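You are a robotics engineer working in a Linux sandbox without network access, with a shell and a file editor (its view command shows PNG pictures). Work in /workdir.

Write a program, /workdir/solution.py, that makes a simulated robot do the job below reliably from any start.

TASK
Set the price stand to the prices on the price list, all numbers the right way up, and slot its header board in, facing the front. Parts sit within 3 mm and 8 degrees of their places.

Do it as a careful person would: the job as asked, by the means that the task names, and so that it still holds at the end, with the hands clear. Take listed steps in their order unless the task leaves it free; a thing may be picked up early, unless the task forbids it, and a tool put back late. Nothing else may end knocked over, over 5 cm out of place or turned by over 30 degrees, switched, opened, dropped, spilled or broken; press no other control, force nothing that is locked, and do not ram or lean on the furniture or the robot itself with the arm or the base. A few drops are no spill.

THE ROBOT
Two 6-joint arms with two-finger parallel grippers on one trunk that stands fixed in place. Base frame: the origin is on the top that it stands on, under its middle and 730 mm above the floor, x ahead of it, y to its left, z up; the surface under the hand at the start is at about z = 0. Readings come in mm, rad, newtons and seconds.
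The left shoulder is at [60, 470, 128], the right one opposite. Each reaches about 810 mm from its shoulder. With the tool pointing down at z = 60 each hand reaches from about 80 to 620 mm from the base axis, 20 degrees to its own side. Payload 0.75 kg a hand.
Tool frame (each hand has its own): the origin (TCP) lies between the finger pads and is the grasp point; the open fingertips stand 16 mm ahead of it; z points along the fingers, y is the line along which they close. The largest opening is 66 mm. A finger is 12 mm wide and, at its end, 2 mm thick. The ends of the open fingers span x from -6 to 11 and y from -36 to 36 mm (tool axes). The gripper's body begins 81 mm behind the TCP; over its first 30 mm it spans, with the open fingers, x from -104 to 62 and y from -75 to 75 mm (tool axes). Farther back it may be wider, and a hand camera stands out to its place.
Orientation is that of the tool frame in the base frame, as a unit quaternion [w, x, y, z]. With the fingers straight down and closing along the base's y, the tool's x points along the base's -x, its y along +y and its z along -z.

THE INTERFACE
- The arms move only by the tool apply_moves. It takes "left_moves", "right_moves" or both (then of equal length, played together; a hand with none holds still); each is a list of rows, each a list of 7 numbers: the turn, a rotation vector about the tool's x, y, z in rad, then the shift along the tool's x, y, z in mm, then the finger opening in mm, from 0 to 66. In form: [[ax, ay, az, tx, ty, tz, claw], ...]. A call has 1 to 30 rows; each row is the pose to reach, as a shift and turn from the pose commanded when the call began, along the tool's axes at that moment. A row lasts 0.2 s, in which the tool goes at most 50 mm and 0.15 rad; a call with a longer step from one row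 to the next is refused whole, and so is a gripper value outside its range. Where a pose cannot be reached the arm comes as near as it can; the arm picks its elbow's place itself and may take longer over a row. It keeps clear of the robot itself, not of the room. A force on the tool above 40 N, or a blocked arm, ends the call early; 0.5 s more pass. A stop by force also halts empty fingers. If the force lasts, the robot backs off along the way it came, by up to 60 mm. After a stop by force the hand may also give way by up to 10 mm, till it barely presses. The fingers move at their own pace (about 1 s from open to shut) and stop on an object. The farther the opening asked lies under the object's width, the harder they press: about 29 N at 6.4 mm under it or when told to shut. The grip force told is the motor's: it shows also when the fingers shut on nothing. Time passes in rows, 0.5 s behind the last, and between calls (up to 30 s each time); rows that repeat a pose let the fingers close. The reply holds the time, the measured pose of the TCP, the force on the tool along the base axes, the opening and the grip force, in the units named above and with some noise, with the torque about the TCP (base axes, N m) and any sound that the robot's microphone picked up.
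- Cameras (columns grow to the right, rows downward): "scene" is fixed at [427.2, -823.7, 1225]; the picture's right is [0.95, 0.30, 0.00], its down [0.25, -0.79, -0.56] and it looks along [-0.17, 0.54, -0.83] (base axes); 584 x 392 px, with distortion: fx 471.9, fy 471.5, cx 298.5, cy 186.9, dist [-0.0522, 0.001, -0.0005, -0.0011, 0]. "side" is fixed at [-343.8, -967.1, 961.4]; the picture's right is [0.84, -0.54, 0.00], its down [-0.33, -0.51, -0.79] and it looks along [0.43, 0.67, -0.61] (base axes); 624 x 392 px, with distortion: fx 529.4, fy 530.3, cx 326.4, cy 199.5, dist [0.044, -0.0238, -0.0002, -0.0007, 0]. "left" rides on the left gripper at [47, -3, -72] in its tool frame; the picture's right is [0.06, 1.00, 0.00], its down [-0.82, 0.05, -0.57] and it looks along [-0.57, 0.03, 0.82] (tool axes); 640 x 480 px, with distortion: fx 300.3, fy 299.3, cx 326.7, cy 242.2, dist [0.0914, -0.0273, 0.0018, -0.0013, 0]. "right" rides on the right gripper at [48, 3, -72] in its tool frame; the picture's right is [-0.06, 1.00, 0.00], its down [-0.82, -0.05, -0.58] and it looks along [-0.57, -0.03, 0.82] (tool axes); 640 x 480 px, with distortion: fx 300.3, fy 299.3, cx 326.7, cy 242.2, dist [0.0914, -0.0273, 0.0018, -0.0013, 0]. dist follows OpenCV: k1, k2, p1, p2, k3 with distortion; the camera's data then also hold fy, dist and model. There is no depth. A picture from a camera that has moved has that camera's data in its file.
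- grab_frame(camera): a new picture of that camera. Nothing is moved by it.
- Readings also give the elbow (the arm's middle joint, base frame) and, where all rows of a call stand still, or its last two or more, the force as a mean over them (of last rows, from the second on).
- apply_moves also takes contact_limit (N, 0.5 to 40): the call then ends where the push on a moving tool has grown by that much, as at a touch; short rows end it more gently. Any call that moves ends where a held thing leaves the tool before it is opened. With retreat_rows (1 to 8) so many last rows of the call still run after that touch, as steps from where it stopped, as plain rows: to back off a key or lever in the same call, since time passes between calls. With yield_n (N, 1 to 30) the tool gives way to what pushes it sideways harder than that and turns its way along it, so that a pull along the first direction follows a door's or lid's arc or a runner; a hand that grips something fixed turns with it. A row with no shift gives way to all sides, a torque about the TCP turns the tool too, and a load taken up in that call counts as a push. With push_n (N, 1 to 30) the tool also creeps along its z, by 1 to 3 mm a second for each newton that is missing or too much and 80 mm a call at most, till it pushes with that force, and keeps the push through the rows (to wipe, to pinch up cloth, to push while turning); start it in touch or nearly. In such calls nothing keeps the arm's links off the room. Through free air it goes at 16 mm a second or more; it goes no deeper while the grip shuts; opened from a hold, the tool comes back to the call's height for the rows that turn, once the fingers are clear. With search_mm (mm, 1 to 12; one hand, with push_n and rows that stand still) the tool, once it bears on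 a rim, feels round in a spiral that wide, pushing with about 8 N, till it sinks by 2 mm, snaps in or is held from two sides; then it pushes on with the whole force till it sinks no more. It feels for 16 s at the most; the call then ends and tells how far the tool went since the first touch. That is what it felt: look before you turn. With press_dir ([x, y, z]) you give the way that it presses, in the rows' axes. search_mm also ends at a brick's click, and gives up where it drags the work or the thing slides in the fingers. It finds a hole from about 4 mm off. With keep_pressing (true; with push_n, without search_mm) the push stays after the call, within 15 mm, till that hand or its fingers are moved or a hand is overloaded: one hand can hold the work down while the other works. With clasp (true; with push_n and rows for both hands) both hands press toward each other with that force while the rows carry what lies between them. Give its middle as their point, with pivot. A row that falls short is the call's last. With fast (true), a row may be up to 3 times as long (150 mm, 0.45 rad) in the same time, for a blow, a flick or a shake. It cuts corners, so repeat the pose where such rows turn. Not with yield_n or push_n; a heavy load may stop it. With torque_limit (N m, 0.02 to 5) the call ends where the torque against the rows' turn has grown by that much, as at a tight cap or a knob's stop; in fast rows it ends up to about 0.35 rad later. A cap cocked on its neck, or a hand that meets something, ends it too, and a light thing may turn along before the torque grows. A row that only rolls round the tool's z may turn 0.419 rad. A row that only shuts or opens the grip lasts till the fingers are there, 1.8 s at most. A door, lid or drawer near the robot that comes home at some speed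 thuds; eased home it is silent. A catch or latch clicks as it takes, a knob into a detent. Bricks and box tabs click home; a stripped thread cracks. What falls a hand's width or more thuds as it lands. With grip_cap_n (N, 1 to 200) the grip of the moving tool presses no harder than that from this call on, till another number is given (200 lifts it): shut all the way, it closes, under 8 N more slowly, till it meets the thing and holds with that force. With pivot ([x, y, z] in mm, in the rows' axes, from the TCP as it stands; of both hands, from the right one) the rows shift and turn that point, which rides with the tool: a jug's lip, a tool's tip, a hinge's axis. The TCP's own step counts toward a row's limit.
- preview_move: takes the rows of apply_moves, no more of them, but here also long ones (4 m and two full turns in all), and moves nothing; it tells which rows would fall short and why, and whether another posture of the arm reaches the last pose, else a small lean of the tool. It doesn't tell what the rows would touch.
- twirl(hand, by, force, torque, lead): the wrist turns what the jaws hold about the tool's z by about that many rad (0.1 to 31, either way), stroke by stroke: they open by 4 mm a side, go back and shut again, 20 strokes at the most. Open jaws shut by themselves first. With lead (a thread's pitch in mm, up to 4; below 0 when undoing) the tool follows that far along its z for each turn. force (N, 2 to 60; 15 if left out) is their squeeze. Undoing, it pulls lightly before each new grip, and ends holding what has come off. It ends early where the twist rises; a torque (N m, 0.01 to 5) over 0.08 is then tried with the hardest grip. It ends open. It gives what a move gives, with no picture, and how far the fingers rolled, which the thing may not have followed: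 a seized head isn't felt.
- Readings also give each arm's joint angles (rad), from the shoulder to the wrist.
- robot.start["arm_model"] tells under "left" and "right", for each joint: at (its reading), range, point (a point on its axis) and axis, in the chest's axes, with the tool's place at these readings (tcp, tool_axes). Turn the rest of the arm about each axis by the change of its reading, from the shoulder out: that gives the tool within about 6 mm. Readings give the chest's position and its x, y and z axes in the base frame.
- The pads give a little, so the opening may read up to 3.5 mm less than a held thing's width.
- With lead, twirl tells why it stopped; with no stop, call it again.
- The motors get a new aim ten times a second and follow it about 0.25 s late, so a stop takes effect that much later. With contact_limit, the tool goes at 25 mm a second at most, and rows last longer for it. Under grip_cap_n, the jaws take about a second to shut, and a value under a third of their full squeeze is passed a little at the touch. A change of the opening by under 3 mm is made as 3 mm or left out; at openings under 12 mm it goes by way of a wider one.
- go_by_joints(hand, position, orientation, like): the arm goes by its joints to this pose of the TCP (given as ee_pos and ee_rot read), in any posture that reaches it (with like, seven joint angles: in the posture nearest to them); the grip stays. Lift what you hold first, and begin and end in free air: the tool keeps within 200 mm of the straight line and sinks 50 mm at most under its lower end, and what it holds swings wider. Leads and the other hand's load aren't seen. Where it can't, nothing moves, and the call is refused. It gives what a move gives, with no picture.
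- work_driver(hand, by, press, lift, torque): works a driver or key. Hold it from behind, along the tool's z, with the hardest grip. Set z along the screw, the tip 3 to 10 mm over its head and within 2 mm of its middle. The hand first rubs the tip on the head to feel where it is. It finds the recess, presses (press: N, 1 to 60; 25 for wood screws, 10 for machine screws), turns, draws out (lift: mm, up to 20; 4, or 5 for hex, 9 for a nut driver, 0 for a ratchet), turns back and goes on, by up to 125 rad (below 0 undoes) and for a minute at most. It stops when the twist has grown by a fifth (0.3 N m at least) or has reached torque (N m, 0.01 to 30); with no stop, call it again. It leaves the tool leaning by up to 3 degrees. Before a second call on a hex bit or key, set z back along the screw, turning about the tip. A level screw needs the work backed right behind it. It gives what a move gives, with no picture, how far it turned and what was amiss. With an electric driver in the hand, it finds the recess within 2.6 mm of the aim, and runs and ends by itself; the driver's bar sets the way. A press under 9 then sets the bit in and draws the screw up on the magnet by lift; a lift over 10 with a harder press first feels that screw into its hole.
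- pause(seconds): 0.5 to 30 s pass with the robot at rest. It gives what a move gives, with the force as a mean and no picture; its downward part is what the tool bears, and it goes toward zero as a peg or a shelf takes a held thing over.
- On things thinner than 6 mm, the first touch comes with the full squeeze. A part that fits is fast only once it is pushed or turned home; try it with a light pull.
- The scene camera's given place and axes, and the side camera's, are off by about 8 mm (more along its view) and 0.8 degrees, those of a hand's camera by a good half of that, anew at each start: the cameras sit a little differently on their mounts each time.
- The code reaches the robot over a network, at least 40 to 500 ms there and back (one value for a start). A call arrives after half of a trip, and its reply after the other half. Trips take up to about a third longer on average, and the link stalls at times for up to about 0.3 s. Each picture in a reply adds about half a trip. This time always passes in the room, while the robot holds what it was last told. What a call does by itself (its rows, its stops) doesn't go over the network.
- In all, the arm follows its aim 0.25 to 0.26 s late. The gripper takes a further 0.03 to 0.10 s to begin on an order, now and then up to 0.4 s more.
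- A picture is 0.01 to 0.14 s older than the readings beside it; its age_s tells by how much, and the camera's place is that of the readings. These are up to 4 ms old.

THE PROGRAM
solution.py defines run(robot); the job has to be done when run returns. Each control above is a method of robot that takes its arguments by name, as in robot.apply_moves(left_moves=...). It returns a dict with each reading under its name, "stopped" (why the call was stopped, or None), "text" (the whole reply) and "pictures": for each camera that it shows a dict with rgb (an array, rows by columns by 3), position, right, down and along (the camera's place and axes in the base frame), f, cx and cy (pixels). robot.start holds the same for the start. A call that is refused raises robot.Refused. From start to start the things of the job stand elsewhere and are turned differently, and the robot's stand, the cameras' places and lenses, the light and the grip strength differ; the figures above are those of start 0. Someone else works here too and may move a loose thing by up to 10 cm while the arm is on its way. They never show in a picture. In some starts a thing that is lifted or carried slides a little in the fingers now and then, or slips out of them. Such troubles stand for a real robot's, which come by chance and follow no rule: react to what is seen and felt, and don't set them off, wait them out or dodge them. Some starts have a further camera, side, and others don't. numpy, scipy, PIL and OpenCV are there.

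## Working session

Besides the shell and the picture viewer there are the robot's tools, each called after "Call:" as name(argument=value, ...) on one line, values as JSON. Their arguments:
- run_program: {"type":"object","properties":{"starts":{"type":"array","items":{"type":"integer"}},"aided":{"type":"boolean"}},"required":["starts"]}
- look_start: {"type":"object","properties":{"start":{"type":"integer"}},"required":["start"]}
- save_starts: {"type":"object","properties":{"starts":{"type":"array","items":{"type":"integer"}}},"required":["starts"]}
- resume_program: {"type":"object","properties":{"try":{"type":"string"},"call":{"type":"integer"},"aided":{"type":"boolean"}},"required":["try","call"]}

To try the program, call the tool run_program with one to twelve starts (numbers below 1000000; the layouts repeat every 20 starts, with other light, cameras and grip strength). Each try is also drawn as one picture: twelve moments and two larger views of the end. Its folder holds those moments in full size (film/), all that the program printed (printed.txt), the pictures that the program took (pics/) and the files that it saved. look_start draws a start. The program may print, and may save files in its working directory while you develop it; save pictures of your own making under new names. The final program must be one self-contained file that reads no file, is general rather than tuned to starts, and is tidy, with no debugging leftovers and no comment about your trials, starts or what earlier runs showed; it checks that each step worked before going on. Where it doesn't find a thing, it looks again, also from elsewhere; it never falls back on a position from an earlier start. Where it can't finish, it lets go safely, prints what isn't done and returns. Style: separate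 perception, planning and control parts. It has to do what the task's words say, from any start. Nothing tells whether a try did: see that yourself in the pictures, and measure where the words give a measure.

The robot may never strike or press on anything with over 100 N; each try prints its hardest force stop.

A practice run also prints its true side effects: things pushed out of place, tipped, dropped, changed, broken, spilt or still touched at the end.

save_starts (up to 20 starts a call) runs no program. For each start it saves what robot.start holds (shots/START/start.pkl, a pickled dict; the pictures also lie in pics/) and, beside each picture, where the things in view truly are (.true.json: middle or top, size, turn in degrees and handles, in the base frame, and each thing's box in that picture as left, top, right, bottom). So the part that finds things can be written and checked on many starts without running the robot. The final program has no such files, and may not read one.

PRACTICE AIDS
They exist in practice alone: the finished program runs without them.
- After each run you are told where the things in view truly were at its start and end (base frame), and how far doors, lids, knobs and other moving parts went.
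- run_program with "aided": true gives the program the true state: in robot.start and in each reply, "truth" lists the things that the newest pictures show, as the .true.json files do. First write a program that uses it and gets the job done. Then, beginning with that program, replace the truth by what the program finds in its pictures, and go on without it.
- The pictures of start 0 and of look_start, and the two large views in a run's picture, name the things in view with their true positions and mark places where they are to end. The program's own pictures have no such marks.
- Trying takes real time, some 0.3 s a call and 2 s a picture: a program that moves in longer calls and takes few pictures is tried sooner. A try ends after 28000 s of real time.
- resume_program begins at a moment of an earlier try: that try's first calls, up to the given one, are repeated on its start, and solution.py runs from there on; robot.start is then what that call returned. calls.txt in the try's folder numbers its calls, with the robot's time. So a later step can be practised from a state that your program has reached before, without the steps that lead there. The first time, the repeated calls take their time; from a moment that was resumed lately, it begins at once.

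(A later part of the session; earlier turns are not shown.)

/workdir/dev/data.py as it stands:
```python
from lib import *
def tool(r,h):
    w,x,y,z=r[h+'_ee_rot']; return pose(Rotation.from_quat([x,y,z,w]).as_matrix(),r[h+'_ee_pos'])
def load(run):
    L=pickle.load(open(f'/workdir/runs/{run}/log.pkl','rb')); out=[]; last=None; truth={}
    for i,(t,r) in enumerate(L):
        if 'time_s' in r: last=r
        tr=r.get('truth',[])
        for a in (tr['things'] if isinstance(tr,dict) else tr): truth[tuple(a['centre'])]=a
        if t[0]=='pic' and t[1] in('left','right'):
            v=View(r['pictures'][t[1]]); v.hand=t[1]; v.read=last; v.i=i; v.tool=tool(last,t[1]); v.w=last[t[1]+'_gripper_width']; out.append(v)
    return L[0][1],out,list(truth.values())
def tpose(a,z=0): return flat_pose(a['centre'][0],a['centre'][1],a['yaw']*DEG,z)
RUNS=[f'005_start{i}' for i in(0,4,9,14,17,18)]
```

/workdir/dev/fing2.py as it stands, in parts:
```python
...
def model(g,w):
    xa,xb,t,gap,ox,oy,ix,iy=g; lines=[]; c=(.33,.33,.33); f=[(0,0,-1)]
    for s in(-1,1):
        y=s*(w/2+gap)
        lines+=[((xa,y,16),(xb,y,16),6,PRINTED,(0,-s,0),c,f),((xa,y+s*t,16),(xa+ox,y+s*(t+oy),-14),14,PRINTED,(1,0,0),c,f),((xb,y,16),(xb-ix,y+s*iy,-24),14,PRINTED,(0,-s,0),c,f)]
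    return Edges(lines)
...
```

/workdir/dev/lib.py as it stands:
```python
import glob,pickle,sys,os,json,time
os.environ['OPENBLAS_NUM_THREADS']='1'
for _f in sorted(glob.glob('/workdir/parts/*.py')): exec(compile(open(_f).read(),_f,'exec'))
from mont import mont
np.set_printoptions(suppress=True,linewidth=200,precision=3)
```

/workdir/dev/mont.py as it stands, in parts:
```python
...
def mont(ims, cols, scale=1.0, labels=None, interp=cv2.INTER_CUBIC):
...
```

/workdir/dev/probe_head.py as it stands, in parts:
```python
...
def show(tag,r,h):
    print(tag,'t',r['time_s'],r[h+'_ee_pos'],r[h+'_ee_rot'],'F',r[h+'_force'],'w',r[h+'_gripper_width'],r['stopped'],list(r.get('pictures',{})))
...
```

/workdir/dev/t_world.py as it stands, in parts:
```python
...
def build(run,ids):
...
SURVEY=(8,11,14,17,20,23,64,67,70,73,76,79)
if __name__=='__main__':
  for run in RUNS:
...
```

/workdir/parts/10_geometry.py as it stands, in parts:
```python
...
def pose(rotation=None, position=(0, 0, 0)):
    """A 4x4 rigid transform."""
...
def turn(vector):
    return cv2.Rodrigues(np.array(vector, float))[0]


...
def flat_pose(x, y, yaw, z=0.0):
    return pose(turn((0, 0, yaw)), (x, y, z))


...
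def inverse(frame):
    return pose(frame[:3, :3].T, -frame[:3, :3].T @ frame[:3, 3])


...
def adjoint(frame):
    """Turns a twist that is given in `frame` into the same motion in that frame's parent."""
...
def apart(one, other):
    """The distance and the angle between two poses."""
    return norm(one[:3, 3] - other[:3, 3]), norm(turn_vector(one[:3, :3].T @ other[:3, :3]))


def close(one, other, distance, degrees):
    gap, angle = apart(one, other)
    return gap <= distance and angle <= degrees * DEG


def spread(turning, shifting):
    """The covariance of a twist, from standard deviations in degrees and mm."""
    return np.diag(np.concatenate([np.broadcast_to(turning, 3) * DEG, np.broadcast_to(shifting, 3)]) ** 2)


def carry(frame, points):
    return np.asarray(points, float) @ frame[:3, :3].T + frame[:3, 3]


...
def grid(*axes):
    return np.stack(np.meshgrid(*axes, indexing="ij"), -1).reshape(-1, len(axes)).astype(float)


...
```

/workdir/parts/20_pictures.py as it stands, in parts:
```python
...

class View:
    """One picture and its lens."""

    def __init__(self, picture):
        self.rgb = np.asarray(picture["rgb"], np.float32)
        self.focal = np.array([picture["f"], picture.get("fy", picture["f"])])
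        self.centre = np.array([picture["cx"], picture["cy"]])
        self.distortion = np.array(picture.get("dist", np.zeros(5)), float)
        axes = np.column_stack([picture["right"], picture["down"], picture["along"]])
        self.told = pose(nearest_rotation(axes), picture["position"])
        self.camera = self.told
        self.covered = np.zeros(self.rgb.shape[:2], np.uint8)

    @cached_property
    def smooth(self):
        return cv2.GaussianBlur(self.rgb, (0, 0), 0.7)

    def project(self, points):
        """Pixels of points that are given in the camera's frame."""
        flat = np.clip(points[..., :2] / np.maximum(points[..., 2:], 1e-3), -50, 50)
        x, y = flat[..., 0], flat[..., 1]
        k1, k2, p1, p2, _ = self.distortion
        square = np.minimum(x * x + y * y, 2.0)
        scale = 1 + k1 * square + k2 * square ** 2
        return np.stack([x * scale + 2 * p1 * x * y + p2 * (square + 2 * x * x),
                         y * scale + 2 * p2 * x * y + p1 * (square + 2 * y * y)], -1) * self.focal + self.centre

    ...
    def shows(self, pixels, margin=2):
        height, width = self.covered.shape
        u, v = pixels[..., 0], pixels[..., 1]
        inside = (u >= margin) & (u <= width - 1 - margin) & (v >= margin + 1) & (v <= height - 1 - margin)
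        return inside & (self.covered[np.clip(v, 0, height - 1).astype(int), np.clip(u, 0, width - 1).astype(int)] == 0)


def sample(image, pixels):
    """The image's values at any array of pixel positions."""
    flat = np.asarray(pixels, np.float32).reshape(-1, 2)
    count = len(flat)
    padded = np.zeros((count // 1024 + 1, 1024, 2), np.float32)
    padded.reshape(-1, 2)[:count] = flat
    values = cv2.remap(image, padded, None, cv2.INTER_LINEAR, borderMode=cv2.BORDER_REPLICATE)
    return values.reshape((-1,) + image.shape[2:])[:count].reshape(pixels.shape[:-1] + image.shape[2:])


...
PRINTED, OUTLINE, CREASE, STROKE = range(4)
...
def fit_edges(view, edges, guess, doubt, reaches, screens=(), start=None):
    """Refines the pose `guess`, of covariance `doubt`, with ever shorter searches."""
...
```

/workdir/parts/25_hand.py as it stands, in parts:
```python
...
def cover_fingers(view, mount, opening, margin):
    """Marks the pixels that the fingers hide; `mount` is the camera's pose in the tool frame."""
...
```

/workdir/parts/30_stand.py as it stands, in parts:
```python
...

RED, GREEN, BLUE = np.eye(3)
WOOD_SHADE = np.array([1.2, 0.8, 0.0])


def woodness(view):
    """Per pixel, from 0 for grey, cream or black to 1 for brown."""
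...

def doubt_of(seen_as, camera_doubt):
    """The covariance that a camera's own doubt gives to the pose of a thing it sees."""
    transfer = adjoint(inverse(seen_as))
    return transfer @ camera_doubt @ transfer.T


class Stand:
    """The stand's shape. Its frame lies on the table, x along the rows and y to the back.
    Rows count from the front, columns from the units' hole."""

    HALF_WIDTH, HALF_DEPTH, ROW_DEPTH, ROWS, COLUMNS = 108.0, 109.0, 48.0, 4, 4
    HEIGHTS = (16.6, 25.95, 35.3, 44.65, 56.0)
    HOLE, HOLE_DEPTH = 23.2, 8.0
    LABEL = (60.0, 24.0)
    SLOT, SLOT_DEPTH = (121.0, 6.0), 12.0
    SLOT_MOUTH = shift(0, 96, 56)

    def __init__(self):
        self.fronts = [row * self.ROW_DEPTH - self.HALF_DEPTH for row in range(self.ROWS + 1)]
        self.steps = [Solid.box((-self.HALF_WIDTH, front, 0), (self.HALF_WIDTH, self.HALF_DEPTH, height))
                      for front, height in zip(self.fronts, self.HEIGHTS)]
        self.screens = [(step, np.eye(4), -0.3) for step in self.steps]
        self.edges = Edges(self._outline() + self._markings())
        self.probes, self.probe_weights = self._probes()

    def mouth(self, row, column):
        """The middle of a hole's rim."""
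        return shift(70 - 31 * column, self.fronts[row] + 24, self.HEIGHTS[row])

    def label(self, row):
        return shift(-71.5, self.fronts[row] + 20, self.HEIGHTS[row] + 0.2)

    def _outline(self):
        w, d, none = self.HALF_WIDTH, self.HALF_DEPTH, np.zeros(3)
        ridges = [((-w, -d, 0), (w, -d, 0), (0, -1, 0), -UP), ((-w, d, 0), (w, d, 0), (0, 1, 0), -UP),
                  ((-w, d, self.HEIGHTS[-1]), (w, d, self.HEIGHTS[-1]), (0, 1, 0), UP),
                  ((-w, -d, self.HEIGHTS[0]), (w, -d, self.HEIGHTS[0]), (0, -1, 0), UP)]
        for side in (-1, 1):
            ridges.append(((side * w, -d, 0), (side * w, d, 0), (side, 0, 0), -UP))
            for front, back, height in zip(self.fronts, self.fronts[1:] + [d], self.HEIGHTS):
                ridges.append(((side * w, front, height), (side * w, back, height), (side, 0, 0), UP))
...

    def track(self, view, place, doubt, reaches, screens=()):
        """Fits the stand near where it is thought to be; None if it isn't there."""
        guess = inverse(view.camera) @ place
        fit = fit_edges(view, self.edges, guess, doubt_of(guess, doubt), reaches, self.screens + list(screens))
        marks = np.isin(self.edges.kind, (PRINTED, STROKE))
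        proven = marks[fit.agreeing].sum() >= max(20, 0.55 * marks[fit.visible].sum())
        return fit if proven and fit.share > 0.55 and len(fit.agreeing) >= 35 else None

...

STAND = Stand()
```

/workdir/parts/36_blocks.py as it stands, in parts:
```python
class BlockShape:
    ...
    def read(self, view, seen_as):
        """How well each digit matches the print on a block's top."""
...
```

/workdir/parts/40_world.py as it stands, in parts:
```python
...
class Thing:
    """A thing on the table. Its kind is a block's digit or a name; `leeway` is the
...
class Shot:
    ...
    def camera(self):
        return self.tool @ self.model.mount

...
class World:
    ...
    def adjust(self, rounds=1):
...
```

View /workdir/v/a.png

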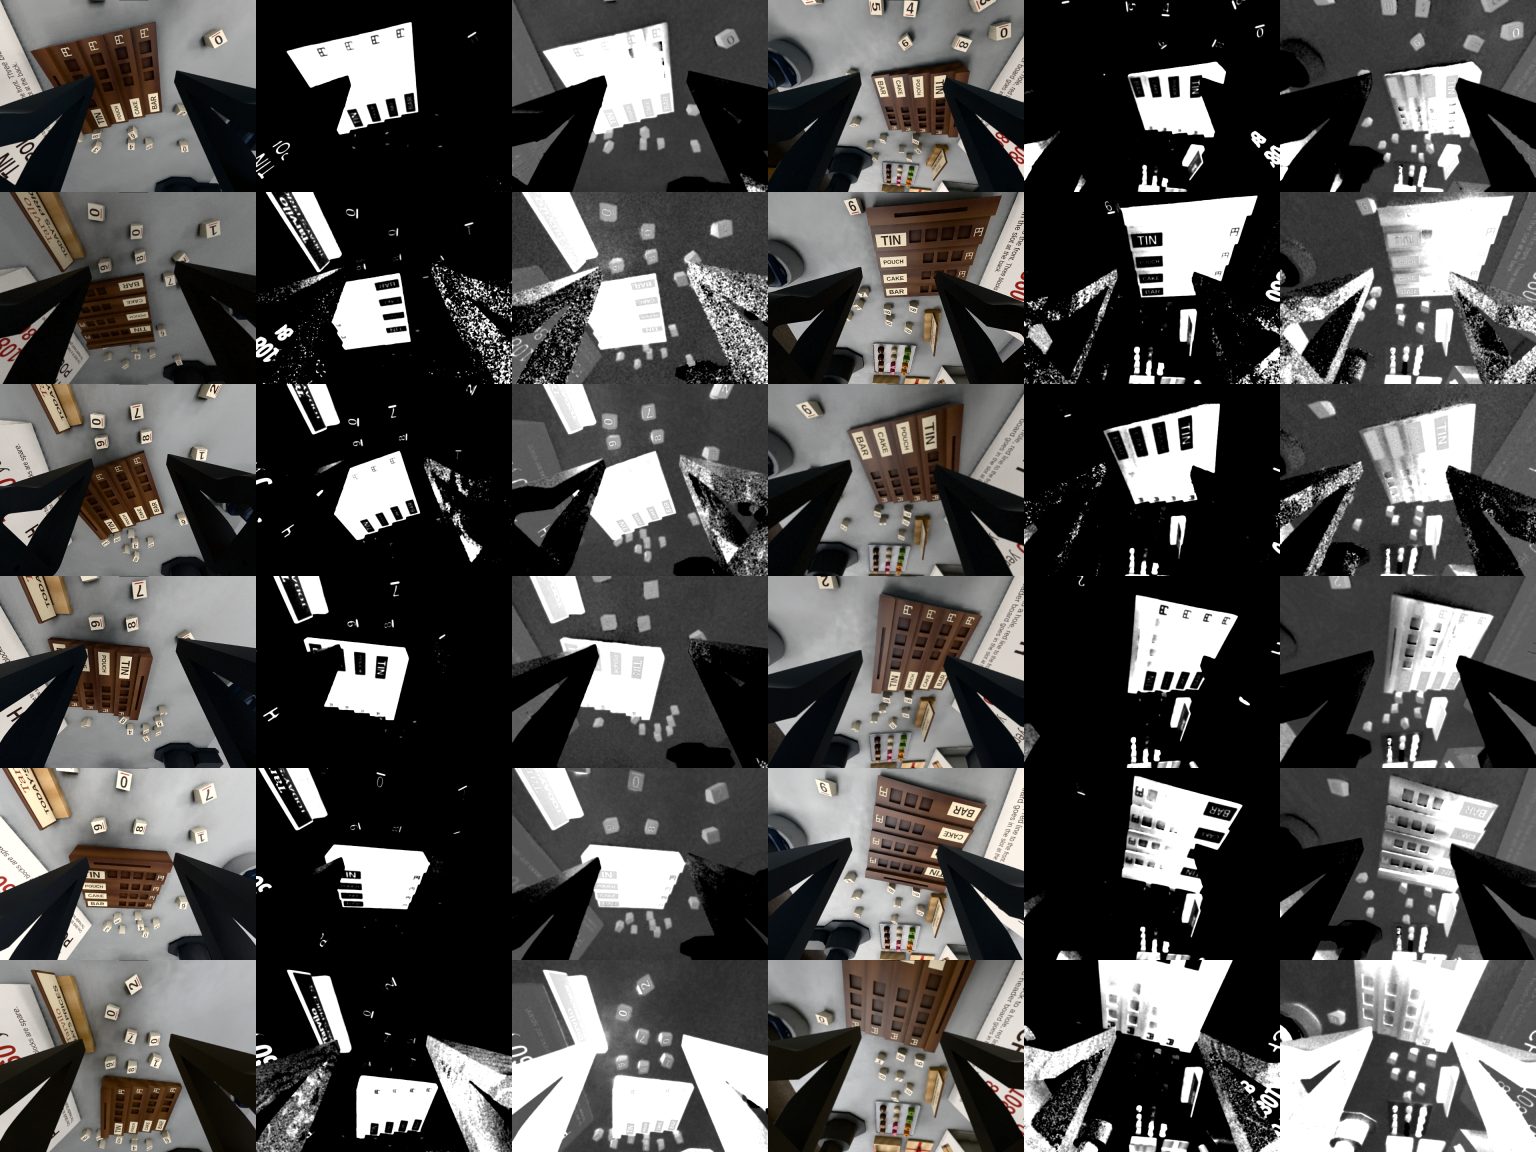

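```bash
cd /workdir && python3 - <<'E'
import re
p='parts/30_stand.py'; s=open(p).read()
a=s.index('RED, GREEN, BLUE'); b=s.index('class Stand')
s=s[:a]+s[b:]
a=s.index('    def track(self'); b=s.index('STAND = Stand()')
s=s[:a]+'''    def evidence(self, view):
        return view.woodness - 0.5

    def proves(self, fit):
        marks = np.isin(self.edges.kind, (PRINTED, STROKE))
        return (marks[fit.agreeing].sum() >= max(20, 0.6 * marks[fit.visible].sum())
                and fit.share > 0.65 and len(fit.agreeing) >= 35)


'''+s[b:]
s=s.replace('class Stand:','class Stand(Shape):').replace('''    HALF_WIDTH, HALF_DEPTH,''','''    NAME = "price stand"
    HALF_WIDTH, HALF_DEPTH,''')
open(p,'w').write(s)
p='parts/20_pictures.py'; s=open(p).read()
s=s.replace('''class View:''','''RED, GREEN, BLUE = np.eye(3)
WOOD_SHADE = np.array([1.2, 0.8, 0.0])


class View:''')
s=s.replace('''        self.covered = np.zeros(self.rgb.shape[:2], np.uint8)
''','''        self.covered = np.zeros(self.rgb.shape[:2], np.uint8)
        self.white = np.ones(3, np.float32)
''')
s=s.replace('''    def project(self, points):''','''    def _tint(self, one, other):
        balanced = cv2.GaussianBlur(self.rgb / self.white, (0, 0), 1.2)
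        return (balanced[..., one] - balanced[..., other]) / (balanced[..., one] + balanced[..., other] + 8)

    @cached_property
    def redness(self):
        return self._tint(0, 1)

    @cached_property
    def woodness(self):
        """Per pixel, from 0 for grey, cream or black to 1 for brown."""
        return np.clip((self.redness - 0.04) / 0.06, 0, 1)

    def project(self, points):''')
s=s.replace('''def sample(image, pixels):''','''def colour_cast(views):
    """A camera's colour of grey, which is what most of its pictures show."""
    colours = np.vstack([view.smooth[::8, ::8][view.covered[::8, ::8] == 0] for view in views])
    colours = colours[colours[:, 1] > 0.8 * np.median(colours[:, 1])]
    return np.median(colours / colours[:, 1:2], 0)


def sample(image, pixels):''')
s+='''

def doubt_of(seen_as, camera_doubt):
    """The covariance that a camera's own doubt gives to the pose of a thing it sees."""
    transfer = adjoint(inverse(seen_as))
    return transfer @ camera_doubt @ transfer.T


def gather(views, images, points, normal):
    """The images' mean at points of a surface, each view weighed by how finely it shows them."""
    total, weights = 0.0, 0.0
    for view, image in zip(views, images):
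        seen = carry(inverse(view.camera), points)
        pixels = view.project(seen)
        fineness = np.maximum((view.camera[:3, 3] - points) @ normal, 0) * 9e4 / np.maximum(seen[..., 2], 60) ** 3
        weight = fineness * (view.shows(pixels) & (seen[..., 2] > 40))
        total, weights = total + weight * sample(image, pixels), weights + weight
    return (total / (weights + 0.02)).astype(np.float32)


class Shape:
    """A large thing of known shape that stands level on the table. Its `probes` are points
    at which its `evidence` counts for or against it."""

    screens = ()
    FACE = UP

    def track(self, view, place, doubt, reaches, screens=()):
        """Fits the thing near where it is thought to be; None if it isn't there."""
        guess = inverse(view.camera) @ place
        screens = [(solid, inverse(place) @ where, margin) for solid, where, margin in screens]
        fit = fit_edges(view, self.edges, guess, doubt, reaches, [*self.screens, *screens])
        return fit if self.proves(fit) else None

    def candidates(self, views, count):
        """The poses at which the probes gather the most evidence."""
        cell = 4.0
        border = math.ceil(norm(self.probes[:, :2], axis=1).max() / cell)
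        xs, ys = np.arange(60, 720, cell), np.arange(-560, 560, cell)
        wide = [axis[0] + cell * (np.arange(len(axis) + 2 * border) - border) for axis in (xs, ys)]
        images = [self.evidence(view) for view in views]
        maps = {height: cv2.blur(gather(views, images, grid(*wide, [height]), self.FACE).reshape(len(wide[0]), -1),
                                 (3, 3)) for height in set(self.probes[:, 2])}
        peaks = []
        for yaw in np.arange(0, 360, 4) * DEG:
            cells = np.round(carry(flat_pose(0, 0, yaw), self.probes)[:, :2] / cell).astype(int) + border
            score = np.zeros((len(xs), len(ys)), np.float32)
            for (i, j), height, weight in zip(cells, self.probes[:, 2], self.probe_weights):
                cv2.scaleAdd(maps[height][i:i + len(xs), j:j + len(ys)], float(weight), score, score)
            i, j = np.unravel_index(score.argmax(), score.shape)
            peaks.append((score[i, j], xs[i], ys[j], yaw))
        chosen = []
        for score, *peak in sorted(peaks, reverse=True):
            if score > 0 and not any(close(flat_pose(*peak), other, 30, 10) for other in chosen):
                chosen.append(flat_pose(*peak))
        return chosen[:count]
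'''
open(p,'w').write(s)
E
cat > dev/t5.py <<'E'
from t_world import *
OUT={}
for run in RUNS:
    s,vs,tr,W,dig=build(run,SURVEY); S=tpose([a for a in tr if a['name']=='price stand'][0])
    for h in('right','left'):
        hv=[v for v in vs if v.hand==h]; c=colour_cast(hv)
        for v in hv: v.white=c
    for sub in(vs,vs[:4],vs[6:10]):
        t=time.process_time(); cs=STAND.candidates(sub,3); print(run,[(np.array(apart(c,S))/(1,DEG)).round().tolist() for c in cs],round(time.process_time()-t,1))
    P=STAND.candidates(vs,1)[0]
    s,vs,tr,W,dig=build(run,None); th=Thing('stand',P,ON_TABLE); W.things.append(th); line=''
    for v in vs:
        f=STAND.track(v,P,spread(2,5),(12,8,4,2))
        line+=f' {len(f.agreeing)}/{f.share:.2f}' if f else ' -'
        if f and f.share>.8: v.shot.add(th,f)
    W.adjust(4); print(line)
    for h in('right','left'):
        hv=[v for v in vs if v.hand==h]; c=colour_cast(hv[:6])
        for v in hv: OUT[run,v.i]=(v.shot.camera,c,v.shot.model.mount)
    OUT[run]=[(t.kind,t.place) for t in W.things]
pickle.dump(OUT,open('dev/calib.pkl','wb'))
E
python3 dev/t5.py; cat >> dev/data.py <<'E'
def calibrated(run,ids=None):
    C=pickle.load(open('/workdir/dev/calib.pkl','rb')); s,V,tr=load(run); V=[v for v in V if not ids or v.i in ids]
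    for v in V: v.camera,v.white,m=C[run,v.i]; cover_fingers(v,m,66,4)
    return V,C[run],tr
SURVEY=(8,11,14,17,20,23,64,67,70,73,76,79)
E
```

```text
005_start0 [[4.0, 2.0], [13.0, 10.0], [80.0, 174.0]] 0.5
005_start0 [[4.0, 2.0], [13.0, 10.0], [78.0, 178.0]] 0.2
005_start0 [[4.0, 2.0], [19.0, 14.0], [13.0, 10.0]] 0.2
 539/0.98 492/1.00 479/1.00 372/1.00 142/0.98 198/0.99 472/0.98 368/0.98 145/0.96 167/1.00 376/0.97 391/0.98 454/1.00 390/1.00 331/0.98 237/0.95 151/1.00 481/1.00 522/0.89 532/0.90 541/0.93 499/0.96 253/0.96 - 407/0.91 414/0.96 489/0.92 155/0.90 - 233/0.91 59/0.84 363/0.92 241/0.90 96/0.84 147/0.89 -
005_start4 [[3.0, 0.0], [16.0, 12.0], [17.0, 12.0]] 0.4
005_start4 [[3.0, 0.0], [77.0, 164.0], [14.0, 12.0]] 0.2
005_start4 [[3.0, 0.0], [16.0, 12.0], [17.0, 12.0]] 0.2
 514/0.92 520/0.93 488/0.98 472/1.00 314/0.99 75/1.00 233/1.00 - 126/1.00 394/0.97 418/0.93 - - - 71/0.99 36/1.00 261/0.99 391/0.95 462/0.90 487/0.92 394/0.94 483/0.96 313/1.00 184/0.91 - 163/1.00 506/0.96 44/0.92 278/0.87 334/0.98 278/0.94 501/0.99 463/0.94 - 299/0.91 453/1.00
005_start9 [[4.0, 0.0], [21.0, 12.0], [15.0, 12.0]] 0.4
005_start9 [[1.0, 0.0], [18.0, 12.0], [19.0, 12.0]] 0.2
005_start9 [[4.0, 0.0], [21.0, 12.0], [15.0, 12.0]] 0.2
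 564/0.96 577/1.00 499/1.00 491/1.00 180/0.99 122/0.99 - 300/1.00 135/0.98 97/1.00 - 206/0.98 418/1.00 99/0.98 458/0.99 175/0.96 415/0.98 329/0.99 490/0.83 509/0.87 487/0.91 487/0.93 162/0.98 54/0.83 378/0.94 369/0.93 364/0.91 477/0.91 96/0.84 369/0.92 471/0.86 63/0.91 480/0.87 337/0.91 512/0.95 391/0.91
005_start14 [[4.0, 1.0], [16.0, 11.0], [10.0, 13.0]] 0.4
005_start14 [[4.0, 1.0], [17.0, 11.0], [10.0, 13.0]] 0.2
005_start14 [[4.0, 1.0], [16.0, 11.0], [13.0, 13.0]] 0.2
 546/0.93 536/0.97 459/0.98 436/1.00 260/1.00 61/1.00 473/1.00 113/1.00 - 38/1.00 164/0.98 37/1.00 132/0.99 - 552/0.98 - - 352/0.99 487/0.87 514/0.92 495/0.95 523/0.98 206/1.00 145/0.88 213/0.96 - - 224/0.85 449/0.93 437/0.95 359/0.93 381/0.98 77/1.00 - 463/0.95 -
005_start17 [[5.0, 1.0], [22.0, 11.0], [20.0, 13.0]] 0.4
005_start17 [[2.0, 1.0], [22.0, 11.0], [20.0, 13.0]] 0.2
005_start17 [[5.0, 1.0], [19.0, 11.0], [23.0, 13.0]] 0.2
 411/0.93 484/0.94 531/0.98 536/0.99 184/1.00 74/0.97 356/0.99 454/1.00 338/0.97 274/0.94 290/0.96 378/1.00 205/0.99 - 495/1.00 352/0.97 415/0.97 520/1.00 505/0.90 525/0.93 467/0.94 502/0.99 181/0.99 85/0.83 55/0.80 203/0.99 481/0.95 239/0.89 483/0.98 393/0.92 448/1.00 394/0.93 506/0.96 240/0.99 358/0.97 172/0.92
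005_start18 [[2.0, 1.0], [18.0, 11.0], [12.0, 13.0]] 0.4
005_start18 [[2.0, 1.0], [16.0, 11.0], [79.0, 95.0]] 0.2
005_start18 [[6.0, 1.0], [15.0, 13.0], [19.0, 11.0]] 0.2
 327/0.91 527/0.95 583/0.99 540/1.00 59/1.00 - - 102/0.93 507/0.98 249/0.98 437/0.99 87/1.00 352/0.95 54/1.00 462/0.99 160/0.98 - - 511/0.87 520/0.93 486/0.98 401/1.00 69/1.00 129/0.90 45/0.82 268/0.93 274/0.92 416/0.97 494/0.95 449/0.94 339/0.99 275/0.99 208/0.89 441/0.91 277/0.98 307/0.98
```

```bash
cd /workdir && cat > dev/t6.py <<'E'
from data import *
from scipy.optimize import minimize
def rect(v,F,xs,zs):
    P=carry(F,grid(xs,[0],zs)); c=carry(inverse(v.camera),P); px=v.project(c)
    return sample(v.smooth/v.white,px).reshape(len(xs),len(zs),3).transpose(1,0,2),(v.shows(px)&(c[:,2]>30)).reshape(len(xs),len(zs)).T
def gridded(im,xs,zs,step):
    im=np.ascontiguousarray(np.clip(im,0,255).astype(np.uint8)[...,::-1])
    for k,x in enumerate(xs):
        if abs(x/step-round(x/step))<1e-6: im[::4,k]=(255,120,0); cv2.putText(im,f'{x:.0f}',(k+1,10),0,.35,(0,255,255))
    for k,z in enumerate(zs):
        if abs(z/step-round(z/step))<1e-6: im[k,::4]=(255,120,0); cv2.putText(im,f'{z:.0f}',(1,k-1),0,.35,(0,255,255))
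    return im
if __name__=='__main__':
  ims=[]; OUT={}
  for run in RUNS:
    V,T,tr=calibrated(run); y0=[p for k,p in T if k==9][0][1,3]+190
    xs,zs=np.arange(-230,230,3.),np.arange(330,-10,-3.)
    F=lambda x: flat_pose(x[0],y0,(x[1]-90)*DEG)@pose(turn((-x[2]*DEG,0,0)))
    V=[v for v in V if rect(v,F((490,0,24)),xs,zs)[1].mean()>.35]
    for v in V:
        g=v.smooth[...,1]; v.ink=1-g/np.maximum(cv2.morphologyEx(g,cv2.MORPH_CLOSE,np.ones((21,21))),30)
    def cost(x):
        P=carry(F(x),grid(xs,[0],zs)); s=0;q=0;n=0
        for v in V:
            px=v.pixels(P); m=v.shows(px); a=sample(v.ink,px)*m; s=s+a; q=q+a*a; n=n+m
        return -(s*s-q).sum()/(q*(n-1)).sum()
    x0=min(grid(np.arange(470,560,8),np.arange(-24,25,6),[24]),key=cost)
    r=minimize(cost,x0,method='Nelder-Mead',options=dict(initial_simplex=np.vstack([x0,x0+np.diag([4,3,3])]),xatol=.05)); print(run,len(V),r.x,r.fun)
    xs,zs=np.arange(-240,240,.625),np.arange(340,-20,-.625); P=carry(F(r.x),grid(xs,[0],zs))
    im=np.dstack([gather(V,[v.rgb[...,c]/v.white[c] for v in V],P,-F(r.x)[:3,1]).reshape(len(xs),-1).T for c in range(3)])
    ims.append(gridded(im,xs,zs,40)); OUT[run]=(F(r.x),im)
  cv2.imwrite('v/a.png',mont(ims[:4],2,1)); pickle.dump(OUT,open('dev/lists.pkl','wb'))
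E
python3 dev/t6.py
```

```text
005_start0 5 [504.356  -0.608  29.767] -0.9080963890447079
005_start4 2 [511.421   4.977  29.437] -0.9595999707951985
005_start9 5 [502.035  -6.673  29.913] -0.8962169891037672
005_start14 2 [520.265  -0.892  29.629] -0.9658882236859517
005_start17 6 [501.892   7.554  29.803] -0.9435459249673354
005_start18 4 [473.104  -0.551  29.548] -0.8499768809947286
```

View /workdir/v/a.png

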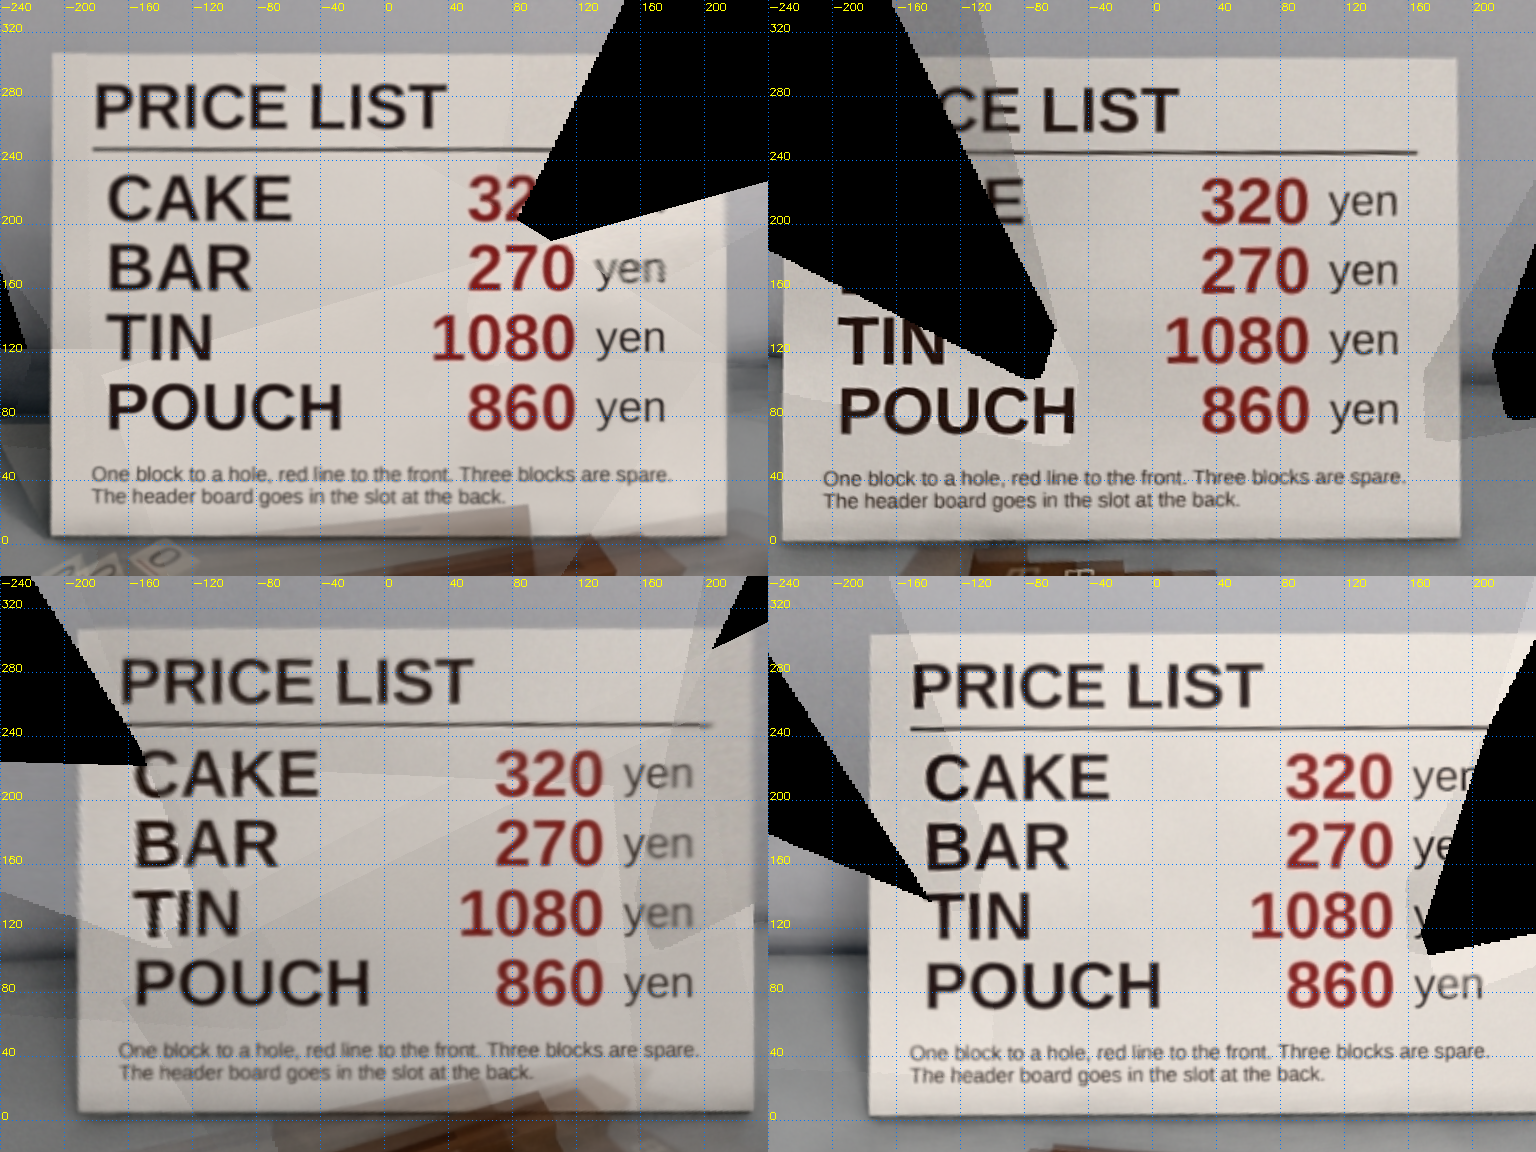

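```bash
cd /workdir && cat > dev/t7.py <<'E'
from t6 import *
ims=[]; raw=[]; OUT={}
for run in RUNS:
    V,T,tr=calibrated(run); B=tpose([a for a in tr if a['name']=='header board'][0])
    xs,zs=np.arange(-75,75,1.),np.arange(66,24,-1.)
    F=lambda x: B@flat_pose(0,-2.5+x[0],x[1]*DEG)@pose(turn((-x[2]*DEG,0,0)))
    V=[v for v in V if v.hand=='right' and rect(v,F((0,0,0)),xs,zs)[1].mean()>.3 and carry(inverse(B),v.camera[:3,3])[1]<-60]
    for v in V:
        g=v.smooth[...,1]; v.ink=1-g/np.maximum(cv2.morphologyEx(g,cv2.MORPH_CLOSE,np.ones((11,11))),30)
    def cost(x):
        P=carry(F(x),grid(xs,[0],zs)); s=0;q=0;n=0
        for v in V:
            px=v.pixels(P); m=v.shows(px); a=sample(v.ink,px)*m; s=s+a; q=q+a*a; n=n+m
        return -(s*s-q).sum()/(q*(n-1)).sum()
    x0=min(grid(np.arange(-8,9,2),np.arange(-2,3,1),[0]),key=cost)
    r=minimize(cost,x0,method='Nelder-Mead',options=dict(initial_simplex=np.vstack([x0,x0+np.diag([1,1,1])]),xatol=.02)); print(run,[v.i for v in V],r.x,r.fun)
    xs,zs=np.arange(-95,95,.25),np.arange(80,-10,-.25); P=carry(F(r.x),grid(xs,[0],zs))
    im=np.dstack([gather(V,[v.rgb[...,c]/v.white[c] for v in V],P,-F(r.x)[:3,1]).reshape(len(xs),-1).T for c in range(3)])
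    ims.append(gridded(im,xs,zs,10)); OUT[run]=(F(r.x),im)
cv2.imwrite('v/a.png',mont(ims,2,1)); pickle.dump(OUT,open('dev/boards.pkl','wb'))
E
python3 dev/t7.py
```

```text
005_start0 [8, 11, 23, 32, 56] [-4.252 -0.455  0.017] -0.9519122968524565
005_start4 [8, 11, 14, 20, 23, 29, 32, 35, 44, 53] [ 1.41   0.104 -0.089] -0.8965516662023851
005_start9 [8, 11, 14, 20, 23, 26, 35, 50] [-3.519  0.115 -0.131] -0.9477317542807974
005_start14 [8, 11, 14, 20, 23, 29, 47] [ 3.844 -0.523 -0.067] -0.9448740061970307
005_start17 [8, 11, 14, 20, 23, 32, 44, 47] [ 3.101  0.404 -0.034] -0.9020794088562799
005_start18 [8, 11, 14, 17, 20, 23, 29, 41, 44, 50, 53] [-5.281  0.219 -0.157] -0.9165926752293109
```

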